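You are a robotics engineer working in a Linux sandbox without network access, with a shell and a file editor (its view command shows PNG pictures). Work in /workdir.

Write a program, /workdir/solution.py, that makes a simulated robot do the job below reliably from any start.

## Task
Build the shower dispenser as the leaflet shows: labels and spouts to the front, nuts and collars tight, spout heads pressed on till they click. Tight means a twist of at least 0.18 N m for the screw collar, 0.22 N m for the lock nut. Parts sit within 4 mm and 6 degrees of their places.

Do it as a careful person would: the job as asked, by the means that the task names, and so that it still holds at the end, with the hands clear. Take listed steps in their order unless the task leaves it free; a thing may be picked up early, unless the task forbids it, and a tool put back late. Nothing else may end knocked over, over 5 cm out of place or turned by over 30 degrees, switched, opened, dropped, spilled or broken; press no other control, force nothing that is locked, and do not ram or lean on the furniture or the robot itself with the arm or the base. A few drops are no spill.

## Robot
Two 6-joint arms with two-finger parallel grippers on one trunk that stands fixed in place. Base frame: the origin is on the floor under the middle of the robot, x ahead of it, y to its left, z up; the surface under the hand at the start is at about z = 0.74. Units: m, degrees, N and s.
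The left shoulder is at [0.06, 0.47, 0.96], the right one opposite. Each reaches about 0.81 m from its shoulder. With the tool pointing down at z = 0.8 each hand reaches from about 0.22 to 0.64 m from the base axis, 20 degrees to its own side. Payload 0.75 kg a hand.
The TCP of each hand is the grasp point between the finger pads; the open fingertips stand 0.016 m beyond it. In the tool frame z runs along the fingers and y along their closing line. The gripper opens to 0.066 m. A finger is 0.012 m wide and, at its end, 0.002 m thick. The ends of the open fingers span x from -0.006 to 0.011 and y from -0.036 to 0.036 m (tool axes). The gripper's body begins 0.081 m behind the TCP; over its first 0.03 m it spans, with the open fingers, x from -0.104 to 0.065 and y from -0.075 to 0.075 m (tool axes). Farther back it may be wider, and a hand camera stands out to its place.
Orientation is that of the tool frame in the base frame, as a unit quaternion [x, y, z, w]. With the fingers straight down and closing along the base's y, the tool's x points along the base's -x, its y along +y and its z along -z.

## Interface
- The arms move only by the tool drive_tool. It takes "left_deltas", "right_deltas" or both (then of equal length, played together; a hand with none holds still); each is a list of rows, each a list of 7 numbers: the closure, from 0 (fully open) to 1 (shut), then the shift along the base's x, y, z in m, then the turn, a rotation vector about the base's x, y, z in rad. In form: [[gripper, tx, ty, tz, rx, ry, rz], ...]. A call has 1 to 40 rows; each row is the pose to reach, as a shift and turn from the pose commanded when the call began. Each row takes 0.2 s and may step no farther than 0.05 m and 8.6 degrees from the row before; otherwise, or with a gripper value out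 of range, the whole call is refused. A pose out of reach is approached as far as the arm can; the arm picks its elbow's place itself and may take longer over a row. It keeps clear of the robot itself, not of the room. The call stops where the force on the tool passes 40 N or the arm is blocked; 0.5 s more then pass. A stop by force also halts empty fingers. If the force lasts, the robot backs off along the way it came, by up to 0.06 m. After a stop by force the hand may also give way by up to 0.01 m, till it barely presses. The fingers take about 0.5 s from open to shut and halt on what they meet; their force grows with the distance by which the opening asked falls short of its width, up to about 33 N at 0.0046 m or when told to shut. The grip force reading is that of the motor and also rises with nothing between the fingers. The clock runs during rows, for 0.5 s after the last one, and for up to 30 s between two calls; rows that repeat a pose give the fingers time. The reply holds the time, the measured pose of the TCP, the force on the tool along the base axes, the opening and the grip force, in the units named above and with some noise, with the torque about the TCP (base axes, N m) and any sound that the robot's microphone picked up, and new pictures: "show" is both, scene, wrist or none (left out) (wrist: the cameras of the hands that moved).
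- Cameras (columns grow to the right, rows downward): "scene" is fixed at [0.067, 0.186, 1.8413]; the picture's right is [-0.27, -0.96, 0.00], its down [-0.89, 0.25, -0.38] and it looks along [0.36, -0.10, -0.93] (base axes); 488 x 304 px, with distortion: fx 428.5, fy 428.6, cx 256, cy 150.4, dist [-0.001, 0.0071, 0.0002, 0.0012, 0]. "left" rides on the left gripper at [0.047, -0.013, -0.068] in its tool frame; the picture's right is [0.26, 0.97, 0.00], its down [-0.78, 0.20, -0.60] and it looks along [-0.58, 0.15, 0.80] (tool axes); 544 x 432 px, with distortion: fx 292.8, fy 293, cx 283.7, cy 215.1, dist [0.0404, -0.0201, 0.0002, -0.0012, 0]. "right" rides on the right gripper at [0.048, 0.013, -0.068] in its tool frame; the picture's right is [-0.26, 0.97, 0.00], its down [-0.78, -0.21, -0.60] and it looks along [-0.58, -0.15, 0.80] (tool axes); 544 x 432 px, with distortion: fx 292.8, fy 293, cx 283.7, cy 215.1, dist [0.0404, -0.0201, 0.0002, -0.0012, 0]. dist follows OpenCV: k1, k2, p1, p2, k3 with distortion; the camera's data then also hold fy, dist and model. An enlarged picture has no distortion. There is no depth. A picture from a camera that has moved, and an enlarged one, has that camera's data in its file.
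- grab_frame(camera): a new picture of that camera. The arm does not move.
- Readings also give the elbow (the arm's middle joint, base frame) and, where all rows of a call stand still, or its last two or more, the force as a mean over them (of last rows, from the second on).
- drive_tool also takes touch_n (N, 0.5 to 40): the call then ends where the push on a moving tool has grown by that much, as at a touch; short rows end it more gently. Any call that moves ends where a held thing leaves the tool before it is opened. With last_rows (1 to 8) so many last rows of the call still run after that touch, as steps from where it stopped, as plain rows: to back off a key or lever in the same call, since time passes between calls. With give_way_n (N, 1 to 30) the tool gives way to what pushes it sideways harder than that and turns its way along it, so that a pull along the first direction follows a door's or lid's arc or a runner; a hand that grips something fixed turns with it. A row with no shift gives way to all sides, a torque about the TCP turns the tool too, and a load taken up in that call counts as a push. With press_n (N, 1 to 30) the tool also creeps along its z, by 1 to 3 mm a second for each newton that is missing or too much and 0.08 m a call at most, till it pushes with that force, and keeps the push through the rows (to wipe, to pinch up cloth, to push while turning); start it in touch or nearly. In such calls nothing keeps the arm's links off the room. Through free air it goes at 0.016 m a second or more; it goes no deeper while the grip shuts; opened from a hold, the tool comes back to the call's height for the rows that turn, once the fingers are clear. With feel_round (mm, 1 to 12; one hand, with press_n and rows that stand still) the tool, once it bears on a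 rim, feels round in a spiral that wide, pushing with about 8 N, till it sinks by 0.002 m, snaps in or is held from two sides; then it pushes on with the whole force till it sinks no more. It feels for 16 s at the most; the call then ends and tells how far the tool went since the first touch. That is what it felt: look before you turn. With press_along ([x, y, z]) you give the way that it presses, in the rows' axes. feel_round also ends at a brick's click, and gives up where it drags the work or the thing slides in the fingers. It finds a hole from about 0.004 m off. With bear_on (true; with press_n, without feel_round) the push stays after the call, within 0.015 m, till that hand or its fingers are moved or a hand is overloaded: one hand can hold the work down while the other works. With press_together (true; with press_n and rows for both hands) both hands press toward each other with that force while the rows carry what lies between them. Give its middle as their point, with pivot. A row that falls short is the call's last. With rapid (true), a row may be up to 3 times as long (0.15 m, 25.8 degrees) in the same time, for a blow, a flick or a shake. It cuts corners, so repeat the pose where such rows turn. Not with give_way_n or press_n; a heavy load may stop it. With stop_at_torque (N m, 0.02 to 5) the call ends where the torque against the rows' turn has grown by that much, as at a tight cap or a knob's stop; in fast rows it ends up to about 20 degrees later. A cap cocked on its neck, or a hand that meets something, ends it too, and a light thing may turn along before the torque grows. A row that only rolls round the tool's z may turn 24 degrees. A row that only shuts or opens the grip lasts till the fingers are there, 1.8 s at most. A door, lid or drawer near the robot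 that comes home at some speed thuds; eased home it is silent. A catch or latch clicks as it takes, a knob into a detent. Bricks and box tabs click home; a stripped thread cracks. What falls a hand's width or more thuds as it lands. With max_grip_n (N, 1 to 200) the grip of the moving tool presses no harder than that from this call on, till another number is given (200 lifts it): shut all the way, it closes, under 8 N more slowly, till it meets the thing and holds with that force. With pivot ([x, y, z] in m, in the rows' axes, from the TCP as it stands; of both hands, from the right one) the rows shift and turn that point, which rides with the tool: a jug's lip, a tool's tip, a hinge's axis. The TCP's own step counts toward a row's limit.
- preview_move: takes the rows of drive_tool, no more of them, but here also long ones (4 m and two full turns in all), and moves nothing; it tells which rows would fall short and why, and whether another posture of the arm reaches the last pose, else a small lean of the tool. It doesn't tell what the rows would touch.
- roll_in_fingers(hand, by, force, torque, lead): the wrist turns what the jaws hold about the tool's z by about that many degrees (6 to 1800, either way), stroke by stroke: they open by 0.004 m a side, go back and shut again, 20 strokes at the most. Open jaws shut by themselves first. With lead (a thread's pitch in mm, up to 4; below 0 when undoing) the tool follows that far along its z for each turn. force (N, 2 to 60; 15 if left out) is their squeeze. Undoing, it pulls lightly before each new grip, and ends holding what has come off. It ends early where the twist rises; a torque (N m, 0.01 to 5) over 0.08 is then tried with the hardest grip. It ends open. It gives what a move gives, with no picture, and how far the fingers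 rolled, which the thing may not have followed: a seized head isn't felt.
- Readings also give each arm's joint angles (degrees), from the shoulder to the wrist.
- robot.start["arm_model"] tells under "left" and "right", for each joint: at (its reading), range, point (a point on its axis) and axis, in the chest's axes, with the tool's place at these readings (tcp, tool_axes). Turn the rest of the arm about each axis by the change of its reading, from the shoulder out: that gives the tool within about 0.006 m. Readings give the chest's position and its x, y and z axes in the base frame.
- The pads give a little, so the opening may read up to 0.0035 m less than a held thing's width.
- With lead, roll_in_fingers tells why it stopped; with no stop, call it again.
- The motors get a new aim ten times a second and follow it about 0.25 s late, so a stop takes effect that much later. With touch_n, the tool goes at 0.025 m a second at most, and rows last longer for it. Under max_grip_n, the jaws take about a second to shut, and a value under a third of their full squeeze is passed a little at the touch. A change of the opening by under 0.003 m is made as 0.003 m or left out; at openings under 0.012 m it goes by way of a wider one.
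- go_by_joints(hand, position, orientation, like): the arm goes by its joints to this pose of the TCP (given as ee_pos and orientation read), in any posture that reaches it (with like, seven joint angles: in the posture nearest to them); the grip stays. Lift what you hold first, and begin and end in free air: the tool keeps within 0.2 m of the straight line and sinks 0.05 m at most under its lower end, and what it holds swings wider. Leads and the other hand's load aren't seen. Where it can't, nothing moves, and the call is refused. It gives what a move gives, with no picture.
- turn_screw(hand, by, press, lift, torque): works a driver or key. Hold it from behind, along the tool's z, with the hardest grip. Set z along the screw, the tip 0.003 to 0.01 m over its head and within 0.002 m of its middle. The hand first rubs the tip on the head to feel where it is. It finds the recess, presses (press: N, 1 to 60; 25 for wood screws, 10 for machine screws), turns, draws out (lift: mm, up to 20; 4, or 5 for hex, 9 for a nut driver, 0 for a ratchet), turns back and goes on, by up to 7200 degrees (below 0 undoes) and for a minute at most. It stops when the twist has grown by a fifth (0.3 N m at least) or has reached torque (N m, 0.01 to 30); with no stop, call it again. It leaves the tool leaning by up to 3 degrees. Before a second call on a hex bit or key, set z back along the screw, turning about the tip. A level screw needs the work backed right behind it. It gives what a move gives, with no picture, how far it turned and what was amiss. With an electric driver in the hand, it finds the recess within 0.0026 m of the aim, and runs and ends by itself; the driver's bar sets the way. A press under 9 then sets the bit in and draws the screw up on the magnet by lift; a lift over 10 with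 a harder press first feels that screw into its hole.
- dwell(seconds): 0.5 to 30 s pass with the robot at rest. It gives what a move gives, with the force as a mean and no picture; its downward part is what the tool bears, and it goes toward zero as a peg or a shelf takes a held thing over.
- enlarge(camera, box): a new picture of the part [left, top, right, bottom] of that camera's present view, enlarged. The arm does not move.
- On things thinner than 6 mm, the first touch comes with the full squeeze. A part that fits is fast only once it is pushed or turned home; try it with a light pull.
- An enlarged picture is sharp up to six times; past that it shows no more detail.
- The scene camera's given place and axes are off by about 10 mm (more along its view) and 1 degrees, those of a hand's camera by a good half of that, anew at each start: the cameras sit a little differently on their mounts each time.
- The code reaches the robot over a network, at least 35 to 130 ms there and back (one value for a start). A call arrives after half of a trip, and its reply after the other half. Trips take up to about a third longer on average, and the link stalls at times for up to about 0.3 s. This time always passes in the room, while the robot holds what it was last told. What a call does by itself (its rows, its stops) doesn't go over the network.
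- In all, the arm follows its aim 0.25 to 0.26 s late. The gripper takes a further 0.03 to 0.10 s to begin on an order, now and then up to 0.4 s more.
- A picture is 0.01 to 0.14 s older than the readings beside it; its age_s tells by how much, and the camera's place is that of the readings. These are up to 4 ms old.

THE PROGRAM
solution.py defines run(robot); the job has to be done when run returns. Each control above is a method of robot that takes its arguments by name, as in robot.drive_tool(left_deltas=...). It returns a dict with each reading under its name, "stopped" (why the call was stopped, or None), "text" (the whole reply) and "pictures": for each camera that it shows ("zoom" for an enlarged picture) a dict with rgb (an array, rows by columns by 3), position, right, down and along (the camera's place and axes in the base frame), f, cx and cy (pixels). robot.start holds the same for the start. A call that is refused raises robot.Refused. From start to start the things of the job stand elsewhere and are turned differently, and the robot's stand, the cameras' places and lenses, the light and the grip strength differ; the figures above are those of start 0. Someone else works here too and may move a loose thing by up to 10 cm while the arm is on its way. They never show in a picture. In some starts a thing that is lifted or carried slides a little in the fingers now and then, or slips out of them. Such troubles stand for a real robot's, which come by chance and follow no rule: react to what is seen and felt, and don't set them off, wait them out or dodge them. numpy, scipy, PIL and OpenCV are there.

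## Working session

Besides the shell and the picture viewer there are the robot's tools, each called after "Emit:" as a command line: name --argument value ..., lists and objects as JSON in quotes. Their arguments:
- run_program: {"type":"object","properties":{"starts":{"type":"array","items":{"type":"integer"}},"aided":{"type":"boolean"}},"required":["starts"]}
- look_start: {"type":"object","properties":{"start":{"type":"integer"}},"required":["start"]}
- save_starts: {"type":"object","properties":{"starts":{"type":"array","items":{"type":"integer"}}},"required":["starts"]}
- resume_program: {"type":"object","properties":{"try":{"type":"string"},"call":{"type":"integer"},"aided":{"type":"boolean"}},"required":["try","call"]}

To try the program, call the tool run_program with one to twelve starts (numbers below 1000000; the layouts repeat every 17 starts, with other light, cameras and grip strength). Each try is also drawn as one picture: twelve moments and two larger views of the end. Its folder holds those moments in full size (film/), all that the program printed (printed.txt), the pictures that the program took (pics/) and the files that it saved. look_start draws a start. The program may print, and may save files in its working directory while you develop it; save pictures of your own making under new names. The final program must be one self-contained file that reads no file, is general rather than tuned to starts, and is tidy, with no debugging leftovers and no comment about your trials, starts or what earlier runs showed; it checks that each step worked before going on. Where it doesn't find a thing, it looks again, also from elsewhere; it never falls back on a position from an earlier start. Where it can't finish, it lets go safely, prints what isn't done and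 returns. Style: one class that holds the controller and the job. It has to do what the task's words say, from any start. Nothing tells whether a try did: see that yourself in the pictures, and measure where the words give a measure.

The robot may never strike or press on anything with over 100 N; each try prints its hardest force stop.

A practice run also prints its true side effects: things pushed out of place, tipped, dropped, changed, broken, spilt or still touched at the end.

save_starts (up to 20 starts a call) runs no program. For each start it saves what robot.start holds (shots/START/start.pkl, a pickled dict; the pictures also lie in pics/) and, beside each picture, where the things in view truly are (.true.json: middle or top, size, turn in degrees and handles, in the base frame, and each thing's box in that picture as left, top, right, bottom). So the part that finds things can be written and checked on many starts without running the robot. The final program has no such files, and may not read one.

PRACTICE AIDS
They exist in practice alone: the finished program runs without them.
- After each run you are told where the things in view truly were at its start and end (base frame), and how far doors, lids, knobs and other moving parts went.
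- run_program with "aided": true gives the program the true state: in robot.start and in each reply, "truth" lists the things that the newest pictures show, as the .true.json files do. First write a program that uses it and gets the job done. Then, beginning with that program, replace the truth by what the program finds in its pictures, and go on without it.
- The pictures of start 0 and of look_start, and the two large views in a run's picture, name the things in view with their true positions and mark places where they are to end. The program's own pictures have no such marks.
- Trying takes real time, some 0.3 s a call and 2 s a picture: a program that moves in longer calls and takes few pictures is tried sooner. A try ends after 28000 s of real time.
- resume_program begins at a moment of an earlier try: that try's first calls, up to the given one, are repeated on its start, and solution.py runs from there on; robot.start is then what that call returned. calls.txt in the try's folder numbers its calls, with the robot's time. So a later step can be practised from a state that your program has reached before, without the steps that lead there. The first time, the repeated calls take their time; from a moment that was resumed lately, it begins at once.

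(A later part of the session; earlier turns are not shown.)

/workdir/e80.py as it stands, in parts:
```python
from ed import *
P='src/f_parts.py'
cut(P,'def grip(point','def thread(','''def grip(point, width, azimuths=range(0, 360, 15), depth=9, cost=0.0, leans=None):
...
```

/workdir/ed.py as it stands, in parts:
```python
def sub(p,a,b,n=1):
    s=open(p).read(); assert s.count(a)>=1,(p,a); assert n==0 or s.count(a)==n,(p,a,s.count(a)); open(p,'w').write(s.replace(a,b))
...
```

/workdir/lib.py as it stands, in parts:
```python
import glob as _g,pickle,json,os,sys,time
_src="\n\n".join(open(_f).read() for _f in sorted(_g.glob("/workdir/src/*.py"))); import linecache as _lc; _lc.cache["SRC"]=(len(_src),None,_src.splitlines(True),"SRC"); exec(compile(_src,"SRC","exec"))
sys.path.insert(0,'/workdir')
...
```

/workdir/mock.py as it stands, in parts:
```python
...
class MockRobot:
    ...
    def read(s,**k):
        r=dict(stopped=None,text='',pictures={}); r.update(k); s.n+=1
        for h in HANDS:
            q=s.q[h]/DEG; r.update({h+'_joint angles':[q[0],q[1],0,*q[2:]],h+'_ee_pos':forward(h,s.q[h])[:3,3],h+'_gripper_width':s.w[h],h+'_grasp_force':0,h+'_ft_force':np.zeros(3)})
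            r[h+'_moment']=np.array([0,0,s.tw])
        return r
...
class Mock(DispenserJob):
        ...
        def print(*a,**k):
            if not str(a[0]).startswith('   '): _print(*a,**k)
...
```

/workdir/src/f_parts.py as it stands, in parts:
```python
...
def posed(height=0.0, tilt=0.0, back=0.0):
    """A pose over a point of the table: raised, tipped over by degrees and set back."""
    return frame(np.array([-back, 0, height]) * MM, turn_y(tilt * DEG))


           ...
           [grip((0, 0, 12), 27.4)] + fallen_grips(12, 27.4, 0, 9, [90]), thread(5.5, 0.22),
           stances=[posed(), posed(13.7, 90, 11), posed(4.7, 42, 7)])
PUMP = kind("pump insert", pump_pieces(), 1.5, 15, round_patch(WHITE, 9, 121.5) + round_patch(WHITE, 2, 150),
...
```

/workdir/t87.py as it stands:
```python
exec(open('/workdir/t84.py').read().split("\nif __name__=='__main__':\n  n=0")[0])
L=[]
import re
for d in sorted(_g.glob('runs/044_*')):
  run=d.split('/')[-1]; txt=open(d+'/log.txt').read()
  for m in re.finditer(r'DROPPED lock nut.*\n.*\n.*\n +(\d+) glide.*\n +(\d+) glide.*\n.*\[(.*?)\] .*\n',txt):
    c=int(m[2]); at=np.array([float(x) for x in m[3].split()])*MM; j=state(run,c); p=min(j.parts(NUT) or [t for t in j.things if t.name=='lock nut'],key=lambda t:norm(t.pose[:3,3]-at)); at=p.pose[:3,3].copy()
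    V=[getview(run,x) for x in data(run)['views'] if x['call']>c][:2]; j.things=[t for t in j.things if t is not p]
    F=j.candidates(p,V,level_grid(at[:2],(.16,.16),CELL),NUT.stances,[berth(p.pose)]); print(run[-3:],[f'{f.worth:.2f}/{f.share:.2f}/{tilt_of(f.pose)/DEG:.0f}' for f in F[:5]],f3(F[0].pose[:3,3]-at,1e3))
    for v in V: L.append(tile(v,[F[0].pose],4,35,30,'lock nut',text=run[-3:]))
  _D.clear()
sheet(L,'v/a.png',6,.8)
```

View /workdir/v/a.png

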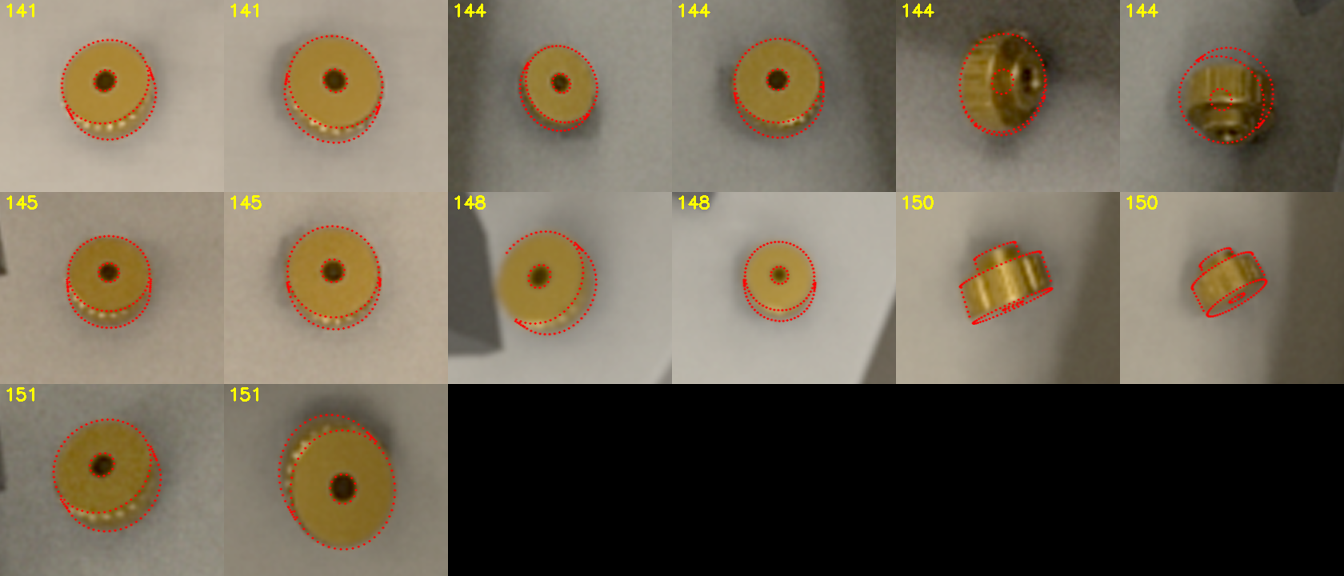

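```bash
cd /workdir; grep -n -A25 "DROPPED lock nut" runs/044_start144/log.txt | tail -40 | cut -c1-200
```

```text
404-   475 glide z10.7 miss [1.12 0.19 0.15] rot [ 0.16 -0.3   0.19] Fz 3.5 
405-   fingers {'right': (0, 0.0244, 33.6)}
406-   477 glide z10.7 miss [ 0.53 -0.31  0.54] rot [-0.1  -0.16 -0.13] Fz -6.1 
407-  fit#80 lock nut held share 0.89 [-0.08  0.6   0.11  0.1   0.21 -0.  ] tilt 0.4 
408-  fit#81 lock nut held share 0.89 [-0.38  0.01 -2.49  0.   -1.34  0.03] tilt 1.4 
409-   482 glide z128.8 miss [1.32 0.98 3.07] rot [ 0.41 -0.3   0.09] Fz -2.2 
410-   483 glide z128.8 miss [ 0.73 -0.1  -4.49] rot [-0.08 -0.03  0.03] Fz -3.0 
411-   484 glide z128.8 miss [1.48 1.65 6.84] rot [ 0.47 -0.64  0.04] Fz -4.3 
412-   485 glide z128.8 miss [-1.25  0.03 -2.84] rot [-0.36  0.44  0.23] Fz 1.2 
413-   486 glide* z117.8 miss [1.53 0.48 4.18] rot [ 0.18 -0.3  -0.22] Fz 1.3 
414-  TAP 1 stuck 1.2 at [   1.52    0.49    0.46    0.14 -150.22] 
415- INSERTED lock nut taps 1
416-   tw 45/45 M0.16 w24.2 z3.9 
--
591:DROPPED lock nut row 1
592-Starting over: dropped.
593-   fingers {'right': (35, 0.035, 0.0)}
594-   711 glide z90.9 miss [-2.25 -0.88 -0.31] rot [ 0.1   0.29 -0.02] Fz -6.8 
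595-   712 glide z129.9 miss [-1.03  0.26  0.18] rot [-0.   -0.14 -0.05] Fz -6.1 
596- cand lock nut ['0.13/0.36', '0.00/0.18', '0.00/0.16', '0.00/0.23'] [ 208.04 -369.18  740.15] -7 0
597-FOUND lock nut [ 208.04 -369.18  740.15] tilt 0 
598-== MARK c18 718 real 2081 cpu 164 sim 1364
599-CARRY lock nut r g27 lean-25 az345>30.0 c4.1 span 150.0 to [   0.  -132.   116.3]
600-   fingers {'right': (43, 0.043, 0.1)}
601-  fit#86 lock nut rest share 0.30 n102 [ 0.05  0.86  0.05  0.   -0.01 -0.  ] 
602-Starting over: the lock nut is not where it was.
603-   fingers {'right': (35, 0.035, 0.1)}
604-   723 glide z102.3 miss [-0.85 -0.33 -0.3 ] rot [-0.04  0.21  0.08] Fz -5.5 
605-   724 glide z138.4 miss [-1.38 -0.06 -0.8 ] rot [-0.08 -0.03 -0.22] Fz -4.4 
606- cand lock nut ['0.00/0.31', '0.00/0.22', '0.00/0.23', '0.00/0.27'] [ 205.42 -362.89  740.13] -7 0
607- cand lock nut ['0.00/0.33', '0.00/0.13', '0.00/0.24', '0.00/0.33'] [ 208.33 -369.36  739.83] -8 0
608- cand lock nut ['0.00/0.34', '0.00/0.23', '0.00/0.15', '0.00/0.34'] [ 208.24 -369.33  739.76] -8 0
609- cand lock nut ['0.00/0.31', '0.00/0.15', '0.00/0.18', '0.00/0.31'] [ 208.2  -369.2   739.77] -8 0
610- cand lock nut ['0.00/0.31', '0.00/0.15', '0.00/0.18', '0.00/0.31'] [ 208.2  -369.2   739.77] -8 0
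611- cand lock nut ['0.00/0.31', '0.00/0.14', '0.00/0.17', '0.00/0.31'] [ 208.2  -369.2   739.77] -8 0
612- cand lock nut ['0.00/0.32', '0.00/0.16', '0.00/0.17', '0.00/0.32'] [ 207.5  -369.13  739.67] -8 0
613- cand lock nut ['0.00/0.32', '0.00/0.19', '0.00/0.18', '0.00/0.32'] [ 207.55 -369.21  739.71] -8 0
614- cand lock nut ['0.01/0.43', '0.00/0.32', '0.00/0.29', '0.00/0.32'] [424.99 181.23 740.2 ] -7 0
615- cand lock nut ['0.00/0.32', '0.00/0.34', '0.00/0.28', '0.00/0.32'] [ 207.55 -369.21  739.71] -8 0
616- cand lock nut ['0.00/0.32', '0.00/0.34', '0.00/0.28', '0.00/0.32'] [ 207.55 -369.21  739.71] -8 0
```

```bash
cd /workdir; grep -hE "(LOST|FOUND) lock nut" runs/*/log.txt | cut -c1-160; grep -h "lock nut" runs/*/log.txt | grep -oE "tilt [0-9]+ *$" | sort | uniq -c | sort -k3n | tail -20
```

```text
FOUND lock nut [ 298.98 -292.14  739.84] tilt 0 
FOUND lock nut [ 225.56 -453.57  739.29] tilt 0 
FOUND lock nut [ 208.04 -369.18  740.15] tilt 0 
LOST lock nut []
FOUND lock nut [ 321.97 -240.74  740.16] tilt 0 
FOUND lock nut [ 304.44 -191.58  739.82] tilt 0 
LOST lock nut []
FOUND lock nut [ 292.46 -211.55  739.21] tilt 0 
      6 tilt 0 
     24 tilt 0
      2 tilt 1
```

```bash
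cd /workdir; python - <<'E'
from ed import *
sub('src/f_parts.py','stances=[posed(), posed(13.7, 90, 11), posed(4.7, 42, 7)])','stances=[posed(), posed(13.7, 90, 11)])')
E
python t87.py; timeout 500 python t70.py "[100]" 9 2>&1 | tail -30
```

```text
141 ['0.46/0.71/0', '0.18/0.71/0', '0.01/0.68/0', '0.00/0.12/0', '0.00/0.35/90'] [-1.61  1.    0.8 ]
144 ['0.50/0.67/0', '0.17/0.68/0', '0.00/0.22/0', '0.00/0.26/0', '0.00/0.34/90'] [-2.31 -0.63  0.04]
144 ['0.18/0.40/90', '0.00/0.24/0', '0.00/0.36/0', '0.00/0.18/0', '0.00/0.19/0'] [-4.17 -8.91 14.28]
145 ['0.47/0.68/0', '0.17/0.67/0', '0.20/0.37/90', '0.02/0.41/90', '0.00/0.27/0'] [-1.    0.89  0.8 ]
148 ['0.52/0.67/0', '0.17/0.66/0', '0.00/0.10/0', '0.00/0.11/0', '0.00/0.33/90'] [ 0.24 -0.29 -0.23]
150 ['0.26/0.58/90', '0.14/0.36/0', '0.00/0.42/90', '0.00/0.15/0', '0.00/0.22/0'] [-3.32  5.   13.19]
151 ['0.27/0.62/0', '0.15/0.62/0', '0.01/0.44/0', '0.00/0.21/0', '0.00/0.33/90'] [-0.64 -2.87 -0.74]

start 100 layout 15
pan l g2 lean-5 az270>90 c0.7 | grid l g6 lean-10 az270>90 c1.4 | sign l g5 lean-25 az90>90 c2.4 | sign l g5 lean-10 az270>90 c1.4 | sign l g5 lean-15 az90>90 c1.5 | flask l g48 lean-35 az90>90 c3.6 | flask l g48 lean-20 az270>270 c8.1 | flask l g48 lean-20 az90>90 c2.0 | flask l g48 lean5 az270>270 c1.5 | yoke l g48 lean-20 az90>90 c1.5 | nut r g27 lean-12 az75>15 c9.1 s0.0434 | nut l g27 lean0 az315>90.0 c3.5 s150.0 | nut r g27 lean10 az180>112.5 c3.7 s150.0 | insert r g14 lean50 az345>45 c4.2 | insert r g14 lean40 az105>60 c2.5 | insert r g14 lean20 az315>45 c1.6 | collar r g34 lean0 az150>165 c9.7 s0.05 | collar l g34 lean10 az165>37.5 c4.1 s150.0 | collar r g34 lean10 az90>135 c11.0 s0.05 | collar l g34 lean20 az285>7.5 c5.4 s105.0 | collar r g34 lean20 az330>105.0 c5.0 s120.0 | head r g27 lean50 az24>24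 c6.3 | head r g27 lean10 az150>150 c6.8 | head l g27 lean20 az336>336 c1.3 | head r g27 lean40 az336>336 c3.5 | 
 cpu 129 sim 1125 calls 635 pics 131
```

```bash
cd /workdir; cat src/a_geo.py src/b_shape.py src/c_view.py src/d_finger.py src/e_arm.py
```

```text
"""Build the shower dispenser of the leaflet with two soft arms and their hand cameras."""

import contextlib
import itertools
from types import SimpleNamespace

import cv2
import numpy as np

MM = 1e-3
DEG = np.pi / 180
UP = np.array([0.0, 0.0, 1.0])
TABLE = 0.74
HANDS = ("left", "right")
FULL_OPENING = 0.066


# ---------------------------------------------------------------- rigid motions

def turn(vector):
    return cv2.Rodrigues(np.asarray(vector, float))[0]


def turn_y(angle):
    c, s = np.cos(angle), np.sin(angle)
    return np.array([[c, 0, s], [0, 1, 0], [-s, 0, c]])


def turn_z(angle):
    c, s = np.cos(angle), np.sin(angle)
    return np.array([[c, -s, 0], [s, c, 0], [0, 0, 1]])


def rotvec(matrix):
    sine = np.array([matrix[2, 1] - matrix[1, 2], matrix[0, 2] - matrix[2, 0], matrix[1, 0] - matrix[0, 1]]) / 2
    angle = np.arctan2(norm(sine), (np.trace(matrix[:3, :3]) - 1) / 2)
    if angle > 3:
        return cv2.Rodrigues(np.ascontiguousarray(matrix[:3, :3]))[0].ravel()
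    return sine / np.sinc(angle / np.pi)


def frame(place=(0, 0, 0), axes=None):
    pose = np.eye(4)
    pose[:3, 3] = place
    if axes is not None:
        pose[:3, :3] = axes
    return pose


def flat(x, y, yaw=0.0, z=TABLE):
    return frame((x, y, z), turn_z(yaw))


def inverse(pose):
    return frame(-pose[:3, :3].T @ pose[:3, 3], pose[:3, :3].T)


def apply(pose, points):
    return np.asarray(points) @ pose[:3, :3].T + pose[:3, 3]


def nudge(six):
    """The small motion of a shift and a rotation vector."""
    return frame(six[:3], turn(six[3:]))


def gap(first, second):
    """The motion from one pose to another, in the first one's axes."""
    step = inverse(first) @ second
    return np.r_[step[:3, 3], rotvec(step)]


def carry_over(pose):
    """The matrix that takes a small motion in this pose's frame into the frame that the pose is given in."""
    axes = pose[:3, :3]
    return np.block([[axes, np.cross(pose[:3, 3], axes.T).T], [np.zeros((3, 3)), axes]])


def shifted(pose, shift):
    return frame(pose[:3, 3] + shift, pose[:3, :3])


def yaw_of(pose):
    return np.arctan2(pose[1, 0], pose[0, 0])


def tilt_of(pose):
    return np.arccos(np.clip(pose[2, 2], -1, 1))


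def wrap(angle, period=2 * np.pi):
    return (angle + period / 2) % period - period / 2


def unit(vectors):
    return vectors / (np.linalg.norm(vectors, axis=-1, keepdims=True) + 1e-12)


def norm(vector):
    return float(np.linalg.norm(vector))
# ---------------------------------------------------------------- shapes
# A shape is a list of pieces in millimetres: edges that a body shows and solids that hide edges.

def line(start, end, radius=0.0, outward=(0, 0, 0)):
    """An edge; with a radius, the outlines of a cylinder, or of the quarter of it that faces outward."""
    return [("line", start, end, radius, outward)]


def rect(x0, x1, y0, y1, z, corner=0.0):
    return (sum((line((x, y0 + corner, z), (x, y1 - corner, z)) for x in (x0, x1)), [])
            + sum((line((x0 + corner, y, z), (x1 - corner, y, z)) for y in (y0, y1)), []))


def ring(radius, z, x=0.0, y=0.0):
    return [("ring", x, y, radius, z)]


def flank(radius, z0, z1, x=0.0, y=0.0):
    """The two outlines of an upright cylinder; where they lie depends on the eye."""
    return line((x, y, z0), (x, y, z1), radius)


def box(x0, x1, y0, y1, z0, z1):
    return [("box", min(x0, x1), min(y0, y1), z0, max(x0, x1), max(y0, y1), z1)]


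def rod(radius, z0, z1, x=0.0, y=0.0):
    return [("rod", x, y, radius, z0, z1)]


def drum(radius, z0, z1, x=0.0, y=0.0):
    return ring(radius, z0, x, y) + ring(radius, z1, x, y) + flank(radius, z0, z1, x, y) + rod(radius, z0, z1, x, y)


def rounded(x0, x1, y0, y1, z0, z1, radius):
    """A block with rounded edges."""
    outer, pieces = np.array([[x0, y0, z0], [x1, y1, z1]], float), []
    inner = outer + [[radius], [-radius]]
    for axis in np.eye(3, dtype=bool):
        pieces += box(*np.where(axis, outer, inner).T.ravel())
        for corner in itertools.product(*inner.T):
            if corner @ axis == inner[0] @ axis:
                pieces += line(corner, np.where(axis, inner[1], corner), radius, np.sign(corner - inner.mean(0)) * ~axis)
    return pieces + [rod(radius, *inner[:, 2], *corner)[0] for corner in itertools.product(*inner.T[:2])]


def steps_along(length, spacing):
    count = max(2, round(length / spacing))
    return (np.arange(count) + 0.5) / count


def sample_shape(pieces, spacing):
    """Points along the shape's edges with their directions, and its solids, in metres."""
    edges = [np.zeros((0, 10))]
    for form, *sizes in pieces:
        if form == "line":
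            start, end, radius, outward = sizes
            run = np.subtract(end, start)
            edges += [np.r_[start + step * run, unit(run), side, outward][None]
                      for side in {radius, -radius} for step in steps_along(norm(run), spacing)]
        elif form == "ring":
            x, y, radius, z = sizes
            angle = 2 * np.pi * steps_along(max(2 * np.pi * radius, 8 * spacing), spacing)
            c, s = np.cos(angle), np.sin(angle)
            edges.append(np.c_[x + radius * c, y + radius * s, z + 0 * c, -s, c, np.zeros((len(c), 5))])
    points, ways, radii, outwards = np.split(np.concatenate(edges), (3, 6, 7), 1)
    boxes, rods = ([piece[1:] for piece in pieces if piece[0] == form] for form in ("box", "rod"))
    hulls = [list(itertools.product(*zip(sizes[:3], sizes[3:]))) for sizes in boxes]
    hulls += [[(x + radius * np.cos(angle), y + radius * np.sin(angle), z) for angle in np.arange(12) * 30 * DEG
               for z in (z0, z1)] for x, y, radius, z0, z1 in rods]
    corners = np.concatenate([points] + hulls) * MM
    return SimpleNamespace(points=points * MM, ways=ways * spacing * MM, radii=radii[:, 0] * MM, outwards=outwards,
                           boxes=np.reshape(boxes, (-1, 2, 3)) * MM, rods=np.reshape(rods, (-1, 5)) * MM,
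                           hulls=[np.array(hull) * MM for hull in hulls], low=corners.min(0), high=corners.max(0))


def shape_edges(shape, eye):
    """All edge points and directions for an eye at this place in the shape's frame."""
    radii, aside = shape.radii[:, None], np.cross(unit(shape.ways), eye - shape.points)
    cosine = abs(radii) / np.maximum(np.linalg.norm(aside, axis=1, keepdims=True), abs(radii) + 1e-9)
    toward = np.cross(unit(aside), unit(shape.ways))
    return shape.points + abs(radii) * cosine * toward + radii * np.sqrt(1 - cosine ** 2) * unit(aside), shape.ways


def hidden_by(shape, points, eye, grow=-0.3 * MM):
    """Which points the shape's solids hide from the eye."""
    rays = eye - points
    rays[np.abs(rays) < 1e-9] = 1e-9
    hidden = np.zeros(len(points), bool)
    for low, high in shape.boxes:
        a, b = (low - grow - points) / rays, (high + grow - points) / rays
        enter, leave = np.minimum(a, b).max(1), np.maximum(a, b).min(1)
        hidden |= (enter < leave) & (leave > 0) & (enter < 1)
    square = (rays[:, :2] ** 2).sum(1)
    for x, y, radius, z0, z1 in shape.rods:
        off = points[:, :2] - (x, y)
        nearest = -(off * rays[:, :2]).sum(1) / square
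        half = nearest ** 2 - ((off ** 2).sum(1) - (radius + grow) ** 2) / square
        root = np.sqrt(np.maximum(half, 0))
        a, b = (z0 - grow - points[:, 2]) / rays[:, 2], (z1 + grow - points[:, 2]) / rays[:, 2]
        enter = np.maximum(nearest - root, np.minimum(a, b))
        leave = np.minimum(nearest + root, np.maximum(a, b))
        hidden |= (half > 0) & (enter < leave) & (leave > 0) & (enter < 1)
    return hidden


def visible_edges(shape, pose, eye, others=()):
    """The edges of a shape at this pose that neither it nor the other (shape, pose) pairs hide."""
    own_eye = apply(inverse(pose), eye)
    points, ways = shape_edges(shape, own_eye)
    keep = ((points - shape.points) * shape.outwards >= 0).all(1) & ~hidden_by(shape, points, own_eye)
    for other, other_pose in others:
        back = inverse(other_pose)
        keep &= ~hidden_by(other, apply(back @ pose, points), apply(back, eye), grow=1.0 * MM)
    return points[keep], ways[keep]
# ---------------------------------------------------------------- pictures and edge fitting

GRAIN = 0.35 * MM


def make_view(picture, hand, joints, opening):
    """One picture of a hand camera, with the readings taken beside it."""
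    rgb = picture["rgb"]
    return SimpleNamespace(
        hand=hand, joints=joints, opening=opening, rgb=rgb, size=np.array(rgb.shape[1::-1]),
        focal=np.array([picture["f"], picture.get("fy", picture["f"])]),
        middle=np.array([picture["cx"], picture["cy"]]), lens=np.array(picture.get("dist", np.zeros(5)), float),
        free=np.ones(rgb.shape[:2], np.uint8), wanted=None, camera=None, blurred={})


def project(view, points):
    """Pixels of points given in the camera's frame."""
    xy = np.clip(points[..., :2] / np.maximum(points[..., 2:], 1e-4), -1.6, 1.6)
    k1, k2, p1, p2 = view.lens[:4]
    x, y = xy[..., 0], xy[..., 1]
    r2 = np.minimum(x * x + y * y, 1.8)
    scale = 1 + k1 * r2 + k2 * r2 * r2
    bent = np.stack([x * scale + 2 * p1 * x * y + p2 * (r2 + 2 * x * x),
                     y * scale + 2 * p2 * x * y + p1 * (r2 + 2 * y * y)], -1)
    return bent * view.focal + view.middle


def pixels_of(view, points):
    return project(view, apply(inverse(view.camera), points))


def on_level(view, pixels, height):
    """Where the pixels' rays meet a level plane."""
    pixels, eye = np.asarray(pixels, float), view.camera[:3, 3]
    rays = np.concatenate([(pixels - view.middle) / view.focal, np.ones_like(pixels[..., :1])], -1)
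    for _ in range(3):
        rays[..., :2] += (pixels - project(view, rays)) / view.focal
    rays = rays @ view.camera[:3, :3].T
    return eye + rays * ((height - eye[2]) / np.minimum(rays[..., 2:], -1e-3))


def shows(view, pixels, margin=3):
    inside = ((pixels >= margin) & (pixels < view.size - 1 - margin)).all(-1)
    at = np.clip(pixels, 0, view.size - 1).astype(int)
    return inside & (view.free[at[..., 1], at[..., 0]] > 0)


def colours(view, pixels, blur=0.7):
    if blur not in view.blurred:
        view.blurred[blur] = cv2.GaussianBlur(view.rgb.astype(np.float32), (0, 0), blur)
    rows = pixels.reshape(-1, pixels.shape[-2], 2).astype(np.float32)
    found = cv2.remap(view.blurred[blur], rows, None, cv2.INTER_LINEAR, borderMode=cv2.BORDER_REPLICATE)
    return found.reshape(*pixels.shape[:-1], 3)


def edge_peaks(view, pixels, ways, normals, reach):
    """Where edges cross each normal within reach: offsets in pixels and strengths from 0 to 1."""
    step = 1.0 if reach > 10 else 0.5
    across = np.arange(-reach - 3, reach + 3.1, step)
    length = np.clip(np.linalg.norm(ways, axis=1), 2, 14)[:, None, None, None]
    along = np.linspace(-0.5, 0.5, 7)[None, :, None, None] * length * unit(ways)[:, None, None]
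    centres = pixels[:, None] + across[None, :, None] * normals[:, None]
    band = colours(view, centres[:, None] + along).mean(1)
    span = round(1 / step)
    slope = np.zeros_like(band)
    slope[:, span:-span] = band[:, 2 * span:] - band[:, :-2 * span]
    grey = slope.mean(2)
    size = np.sqrt(grey ** 2 + 0.7 * (slope - grey[..., None]).var(2))
    level = cv2.blur(band.mean(2), (8 * span + 1, 1))
    contrast = size / (1.5 + 0.018 * level)
    left, here, right = size[:, :-2], size[:, 1:-1], size[:, 2:]
    peak = (here >= left) & (here > right) & shows(view, centres[:, 1:-1], 1)
    if view.wanted is not None:
        peak &= cv2.remap(view.wanted, centres[:, 1:-1].astype(np.float32), None, cv2.INTER_NEAREST) > 0
    strength = np.where(peak, contrast[:, 1:-1] ** 2 / (1 + contrast[:, 1:-1] ** 2), 0)
    strength *= 0.7 + 0.3 * np.tanh(contrast[:, 1:-1] / 5)
    offset = across[1:-1] + step * np.clip(0.5 * (left - right) / (left - 2 * here + right - 1e-6), -0.5, 0.5)
    best = np.argsort(-strength, 1)[:, :3 + reach // 5]
    return np.take_along_axis(offset, best, 1), np.take_along_axis(strength, best, 1)


def gather_edges(sights, values, covariance, least_reach):
    """Edge peaks beside every visible model edge, and how the edges move with the values.

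    A sight is a view with a function that takes the values and gives the visible edge points and
    their directions in the model's frame, and one that gives the model's pose in the camera.
    """
    slopes, offsets, strengths, worths = [], [], [], []
    tiny = 1e-5
    for view, edges, place in sights:
        points, ways = edges(values)
        pose = place(values)
        local = apply(pose, points)
        pixels = project(view, local)
        keep = shows(view, pixels) & (local[:, 2] > 0.015)
        if keep.sum() < 3:
            continue
        points, ways, pixels = points[keep], ways[keep], pixels[keep]
        grain = np.maximum(1, GRAIN * view.focal[0] / local[keep, 2:])
        runs = project(view, apply(pose, points + ways / 2)) - project(view, apply(pose, points - ways / 2))
        normals = unit(runs[:, ::-1] * (1, -1))
        slope = np.stack([((project(view, apply(place(values + tiny * way), points)) - pixels) * normals).sum(1)
                          for way in np.eye(len(values))], 1) / (tiny * grain)
        spread = np.sqrt(np.einsum("ij,jk,ik->i", slope, covariance, slope))
        reach = int(np.clip(2.8 * np.percentile(spread, 90), least_reach, 70))
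        offset, strength = edge_peaks(view, pixels, runs, normals * grain, reach)
        pad = ((0, 0), (0, 17 - offset.shape[1]))
        slants = np.cross(unit(ways @ pose[:3, :3].T), unit(local[keep]))
        worths.append(np.linalg.norm(slants, axis=1, keepdims=True))
        slopes.append(slope)
        offsets.append(np.pad(offset, pad))
        strengths.append(np.pad(strength, pad))
    if not slopes:
        return None
    offsets, worths = np.concatenate(offsets), np.concatenate(worths)
    strengths = np.concatenate(strengths) * worths / worths.mean()
    used = max(1, int((strengths > 0).any(0).sum()))
    return np.concatenate(slopes), offsets[:, :used].astype(np.float32), strengths[:, :used].astype(np.float32)


def settle(slopes, offsets, strengths, steps, pull, prior, width):
    """Move each guess to the edge peaks within about width pixels; gives the guesses and their scores."""
    for _ in range(3):
        miss = offsets[None] - (steps @ slopes.T).astype(np.float32)[..., None]
        vote = strengths[None] / (1 + (miss / width) ** 2) ** 2
        best = vote.argmax(2)[..., None]
        vote, miss = np.take_along_axis(vote, best, 2)[..., 0], np.take_along_axis(miss, best, 2)[..., 0]
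        weight = vote / (2 * width ** 2)
        information = (slopes.T[None] * weight[:, None]) @ slopes
        push = (weight * miss) @ slopes - (steps - pull) @ prior
        steps = steps + np.linalg.solve(information + prior, push[..., None])[..., 0]
    scores = vote.sum(1) - 0.5 * np.einsum("ij,jk,ik->i", steps - pull, prior, steps - pull)
    return steps, scores, information, vote


def fit_edges(sights, covariance, guesses=60):
    """The values, zero beforehand with this covariance, that lay the model's edges on the pictures'."""
    covariance = np.asarray(covariance, float)
    if covariance.ndim == 1:
        covariance = np.diag(covariance ** 2)
    prior, size = np.linalg.inv(covariance), len(covariance)
    values = np.zeros(size)
    found = gather_edges(sights, values, covariance, 5)
    if found is None:
        return SimpleNamespace(values=values, information=prior * 0, share=0.0, count=0)
    few = [part[::max(1, len(part) // 250)] for part in found]
    spread = np.sqrt(np.einsum("ij,jk,ik->i", few[0], covariance, few[0])).mean()
    steps = np.random.default_rng(0).multivariate_normal(values, 1.3 * covariance, guesses)
    steps[0] = 0
    width = np.clip(spread / 3, 1.5, 6)
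    for share in (1, 0.6, 0.35):
        steps, scores, _, _ = settle(*few, steps, values, prior, max(1.5, share * width))
        steps = steps[np.argsort(-scores)[:max(1, len(steps) // 3)]]
    values = steps[0]
    for width in (2.0, 1.0):
        found = gather_edges(sights, values, covariance * 0, 6)
        if found is None:
            return SimpleNamespace(values=values, information=prior * 0, share=0.0, count=0)
        step, _, information, vote = settle(*found, np.zeros((1, size)), -values, prior, width)
        values = values + step[0]
    return SimpleNamespace(values=values, information=information[0], share=float(vote.mean()), count=vote.shape[1])
# ---------------------------------------------------------------- the fingers, as a hand camera sees them

FINGER_EDGES = (((8.0, 0.0, 16.0), (0.5, 0.0, 16.0)),
                ((-1.4, 0.2, 13.4), (-19.1, 5.1, -35.6)),
                ((9.8, 3.3, 13.4), (17.7, 20.1, -25.6)))
FINGER_BLADE = ((9.5, 0, 16), (9.5, 2.3, 16), (-0.5, 0, 16), (-0.5, 2, 16), (20.5, 5.5, -39), (20.5, 25.8, -39),
                (-20.4, 5.5, -39), (-20.4, 22, -39))
FINGER_ROOT = ((20, 5.4, -37), (20, 26, -37), (26, 6, -42), (26, 27, -42), (30.5, 7, -50), (30.5, 27, -50),
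               (31, 8, -64), (31, 27, -64), (-20.4, 5.5, -39), (-29, 8, -64), (-29, 27, -64))


def both_fingers(points, opening):
    points = np.array(points, float) * MM + (0, opening / 2, 0)
    return points, points * (1, -1, 1)


def finger_edges(opening):
    shape = sample_shape([line(*ends / MM)[0] for edge in FINGER_EDGES for ends in both_fingers(edge, opening)], 1.6)
    return shape.points, shape.ways


def mask_fingers(view, mount):
    view.free[:] = 1
    for part in (FINGER_BLADE, FINGER_ROOT):
        for points in both_fingers(part, view.opening):
            local = apply(inverse(mount), points)
            pixels = local[:, :2] / np.maximum(local[:, 2:], 2 * MM) * view.focal + view.middle
            cv2.fillConvexPoly(view.free, cv2.convexHull(pixels.astype(np.int32)), 0)
    margin = 2 * int(2 + view.focal[0] / 200) + 1
    view.free = cv2.erode(view.free, np.ones((margin, margin), np.uint8))


def find_mount(views, given):
    """The camera's true pose on its gripper, from the fingers' outlines."""
    shifts = np.array(list(itertools.product(np.arange(-18, 18.1, 1.5), repeat=3))) * MM
    shifts = shifts[np.linalg.norm(shifts, axis=1) < 22 * MM]
    scores = np.zeros(len(shifts))
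    for view in views:
        view.free[:] = 1
        points, ways = (part[::4] for part in finger_edges(view.opening))
        local = apply(inverse(given), points)[None] - shifts[:, None]
        pixels = project(view, local)
        normals = unit((project(view, local + ways @ given[:3, :3]) - pixels)[..., ::-1] * (1, -1))
        one, other = (colours(view, pixels + side * normals, 2.0).mean(-1) for side in (-5, 5))
        scores += (np.minimum(abs(one - other) / (one + other + 10), 0.35) * shows(view, pixels)).mean(1)
    rough = given @ frame(shifts[scores.argmax()])
    fit = fit_edges([(view, lambda values, view=view: finger_edges(view.opening),
                      lambda values: inverse(rough @ nudge(values))) for view in views],
                    [2.5 * MM] * 3 + [0.35 * DEG] * 3)
    return rough @ nudge(fit.values), fit.share
# ---------------------------------------------------------------- the arms

UPPER_ARM, FOREARM, ELBOW_OFFSET, TOOL_LENGTH = 0.3, 0.3, 0.05955, 0.1997
SIDE = {"left": 1, "right": -1}
JOINT_LOW = np.array([-170, -100, 16, -170, -100, -170]) * DEG
JOINT_HIGH = np.array([170, 66, 172, 170, 121, 170]) * DEG
JOINT_PLAY = np.array([[0.28, 0.22, 0.15, 0.1, 0.08, 0.15], [0, 0.06, 0.055, 0, 0, 0]]) * DEG
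JOINT_SAG = np.array([[0, 0.21, 0, 0, 0, 0], [0, 0.13, 0.13, 0.5, 0.4, 0]]) * DEG
STIFFNESS = np.array([200, 200, 200, 60, 60, 60])
LEARNING = np.array([0.3, 0.35, 0.3, 0.2, 0.25, 0.15])
ERROR_SPREAD = np.r_[[3 * DEG] * 6, np.array([0.01, 0.2, 0.3, 0.7, 0.7, 0.01]) * DEG, [0.4 * MM] * 3, [0.3 * DEG] * 3]


def other_hand(hand):
    return HANDS[1 - HANDS.index(hand)]


def shoulder_of(hand):
    return np.array([0.06, SIDE[hand] * 0.47, 0.96])


def chain(hand, joints):
    """The elbow, the wrist, the tool's pose and the six joint axes."""
    s = -SIDE[hand]
    upper = turn_z(s * joints[0]) @ turn_y(joints[1])
    fore = upper @ turn_y(joints[2])
    rolled = fore @ turn_z(s * joints[3])
    tool = rolled @ turn_y(joints[4]) @ turn_z(s * joints[5])
    elbow = shoulder_of(hand) + upper @ (ELBOW_OFFSET, 0, UPPER_ARM)
    wrist = elbow + FOREARM * fore[:, 2]
    axes = np.array([s * UP, upper[:, 1], upper[:, 1], s * fore[:, 2], rolled[:, 1], s * tool[:, 2]])
    return elbow, wrist, frame(wrist + TOOL_LENGTH * tool[:, 2], tool), axes


def forward(hand, joints):
    return chain(hand, joints)[2]


def backward(hand, pose, like=None):
    """The joint angles for a pose, elbow up; None where the wrist cannot get there."""
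    s = -SIDE[hand]
    wrist = pose[:3, 3] - TOOL_LENGTH * pose[:3, 2] - shoulder_of(hand)
    upper, lean = np.hypot(UPPER_ARM, ELBOW_OFFSET), np.arctan2(ELBOW_OFFSET, UPPER_ARM)
    cosine = (wrist @ wrist - upper ** 2 - FOREARM ** 2) / (2 * upper * FOREARM)
    if abs(cosine) > 1:
        return None
    bend, azimuth = np.arccos(cosine), np.arctan2(wrist[1], wrist[0])
    lift = (np.arctan2(np.hypot(*wrist[:2]), wrist[2])
            - np.arctan2(FOREARM * np.sin(bend), upper + FOREARM * np.cos(bend)))
    rest = (turn_z(azimuth) @ turn_y(lift + bend)).T @ pose[:3, :3]
    joints = np.array([s * azimuth, lift - lean, bend + lean, s * np.arctan2(rest[1, 2], rest[0, 2]),
                       np.arccos(np.clip(rest[2, 2], -1, 1)), s * np.arctan2(rest[2, 1], -rest[2, 0])])
    if like is not None:
        joints[5] = like[5] + wrap(joints[5] - like[5])
    return joints


def jacobian(hand, joints, point=None):
    """How a point on the tool shifts and turns with each joint, in the base's axes."""
    elbow, wrist, tool, axes = chain(hand, joints)
    pivots = np.array([shoulder_of(hand)] * 2 + [elbow] + [wrist] * 3)
    return np.r_[np.cross(axes, (tool[:3, 3] if point is None else point) - pivots).T, axes.T]


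def weight_torques(hand, joints):
    """Roughly what the arm's own weight asks of each joint, in N m."""
    elbow, wrist, tool, axes = chain(hand, joints)
    pivots = np.array([shoulder_of(hand)] * 2 + [elbow] + [wrist] * 3)
    levers = 0.9 * (apply(tool, (-0.012, 0, -0.115)) - pivots)
    levers[:3] += 0.8 * ((elbow + wrist) / 2 - pivots[:3])
    levers[:2] += 0.8 * (elbow - pivots[:2]) / 2
    return 9.81 * (levers[:, 0] * axes[:, 1] - levers[:, 1] * axes[:, 0])


def slackness(hand, joints):
    """How far each joint sags below its aim, and by how much friction lets it stop short."""
    weight = weight_torques(hand, joints)
    return JOINT_SAG[0] + JOINT_SAG[1] * weight, JOINT_PLAY[0] + JOINT_PLAY[1] * abs(weight)


def joint_errors(hand, joints, errors):
    """How far the true joints stand from their readings: fixed offsets and bending under weight."""
    return errors[:6] + errors[6:12] * weight_torques(hand, joints)


def within_limits(joints):
    return joints is not None and bool(np.all((joints > JOINT_LOW) & (joints < JOINT_HIGH))) and joints[4] > 12 * DEG


def read_joints(reply, hand):
    """The six joint angles, refined by the tool's place, which is read more finely."""
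    angles = np.array(reply[hand + "_joint angles"]) * DEG
    joints = np.r_[angles[:2], angles[3:]]
    slopes = np.r_[jacobian(hand, joints)[:3] / (0.1 * MM), np.eye(6) / (0.03 * DEG)]
    misses = np.r_[reply[hand + "_ee_pos"] - forward(hand, joints)[:3, 3], np.zeros(6)] / (0.1 * MM)
    return joints + np.linalg.lstsq(slopes, misses, rcond=None)[0]


def tool_axes(yaw=0.0, lean=0.0, toward=0.0):
    """The tool pointing down, turned by yaw, then leaned so that its tip swings toward an azimuth."""
    return turn(lean * np.array([np.sin(toward), -np.cos(toward), 0])) @ turn_z(yaw) @ np.diag([-1.0, 1, -1])


def joint_path(hand, start, end, step=0.034, count=1):
    """Joint angles along the way from start to end, near enough to each other to be rows."""
    poses = [forward(hand, start + (end - start) * share) for share in np.linspace(0, 1, 9)]
    gaps = np.array([gap(*pair) for pair in zip(poses, poses[1:])])
    shift, swing = (8 * np.linalg.norm(part, axis=1).max() for part in (gaps[:, :3], gaps[:, 3:]))
    count = int(np.ceil(max(count, shift / step, swing / (3.2 * step))))
    return [start + (end - start) * (index + 1) / count for index in range(count)]


def bears_down(reply, hand):
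    """Whether a hand reads more force from below than its joints' friction explains."""
    return reply[hand + "_ft_force"][2] > 14
```

```bash
cd /workdir; cat > build.py <<'E'
import glob
src="\n\n".join(open(f).read() for f in sorted(glob.glob("/workdir/src/*.py")))
import re
src=re.sub(r'\n\n\n+(    # -----)',r'\n\n\1',src)
open('/workdir/final.py','w').write(src)
E
python build.py; wc final.py; awk 'length>120{print FILENAME":"FNR": "length}' src/*.py; python -m pyflakes final.py 2>&1 | head; python - <<'E'
import re
s=open('/workdir/final.py').read()
for n in re.findall(r'def (\w+)',s)+re.findall(r'^([A-Z_]+) =',s,re.M):
    if len(re.findall(r'\b'+n+r'\b',s))<2: print('unused',n)
E
python -m pycodestyle --version; which black ruff flake8
```

```text
  2112  13645 108941 final.py
src/b_shape.py:43: 121
src/f_parts.py:33: 138
src/f_parts.py:50: 124
src/f_parts.py:56: 129
src/f_parts.py:89: 121
src/f_parts.py:95: 122
src/f_parts.py:152: 123
src/g_find.py:8: 121
src/g_find.py:118: 131
src/g_find.py:131: 121
src/h_ctrl.py:86: 121
src/h_ctrl.py:252: 125
src/h_ctrl.py:266: 127
src/i_move.py:25: 122
src/i_move.py:65: 124
src/i_move.py:68: 121
src/i_move.py:140: 124
src/i_move.py:173: 128
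src/i_move.py:184: 125
src/i_move.py:192: 122
src/j_work.py:15: 125
src/j_work.py:59: 131
src/l_stock.py:35: 122
src/l_stock.py:39: 121
src/l_stock.py:74: 125
src/l_stock.py:85: 124
src/l_stock.py:86: 121
src/l_stock.py:90: 122
src/m_job.py:53: 125
src/m_job.py:129: 121
python3.13: No module named pyflakes
unused on_level
unused __init__
python3.13: No module named pycodestyle
which: no black in (/usr/local/sbin:/usr/local/bin:/usr/sbin:/usr/bin:/sbin:/bin)
which: no ruff in (/usr/local/sbin:/usr/local/bin:/usr/sbin:/usr/bin:/sbin:/bin)
which: no flake8 in (/usr/local/sbin:/usr/local/bin:/usr/sbin:/usr/bin:/sbin:/bin)
```

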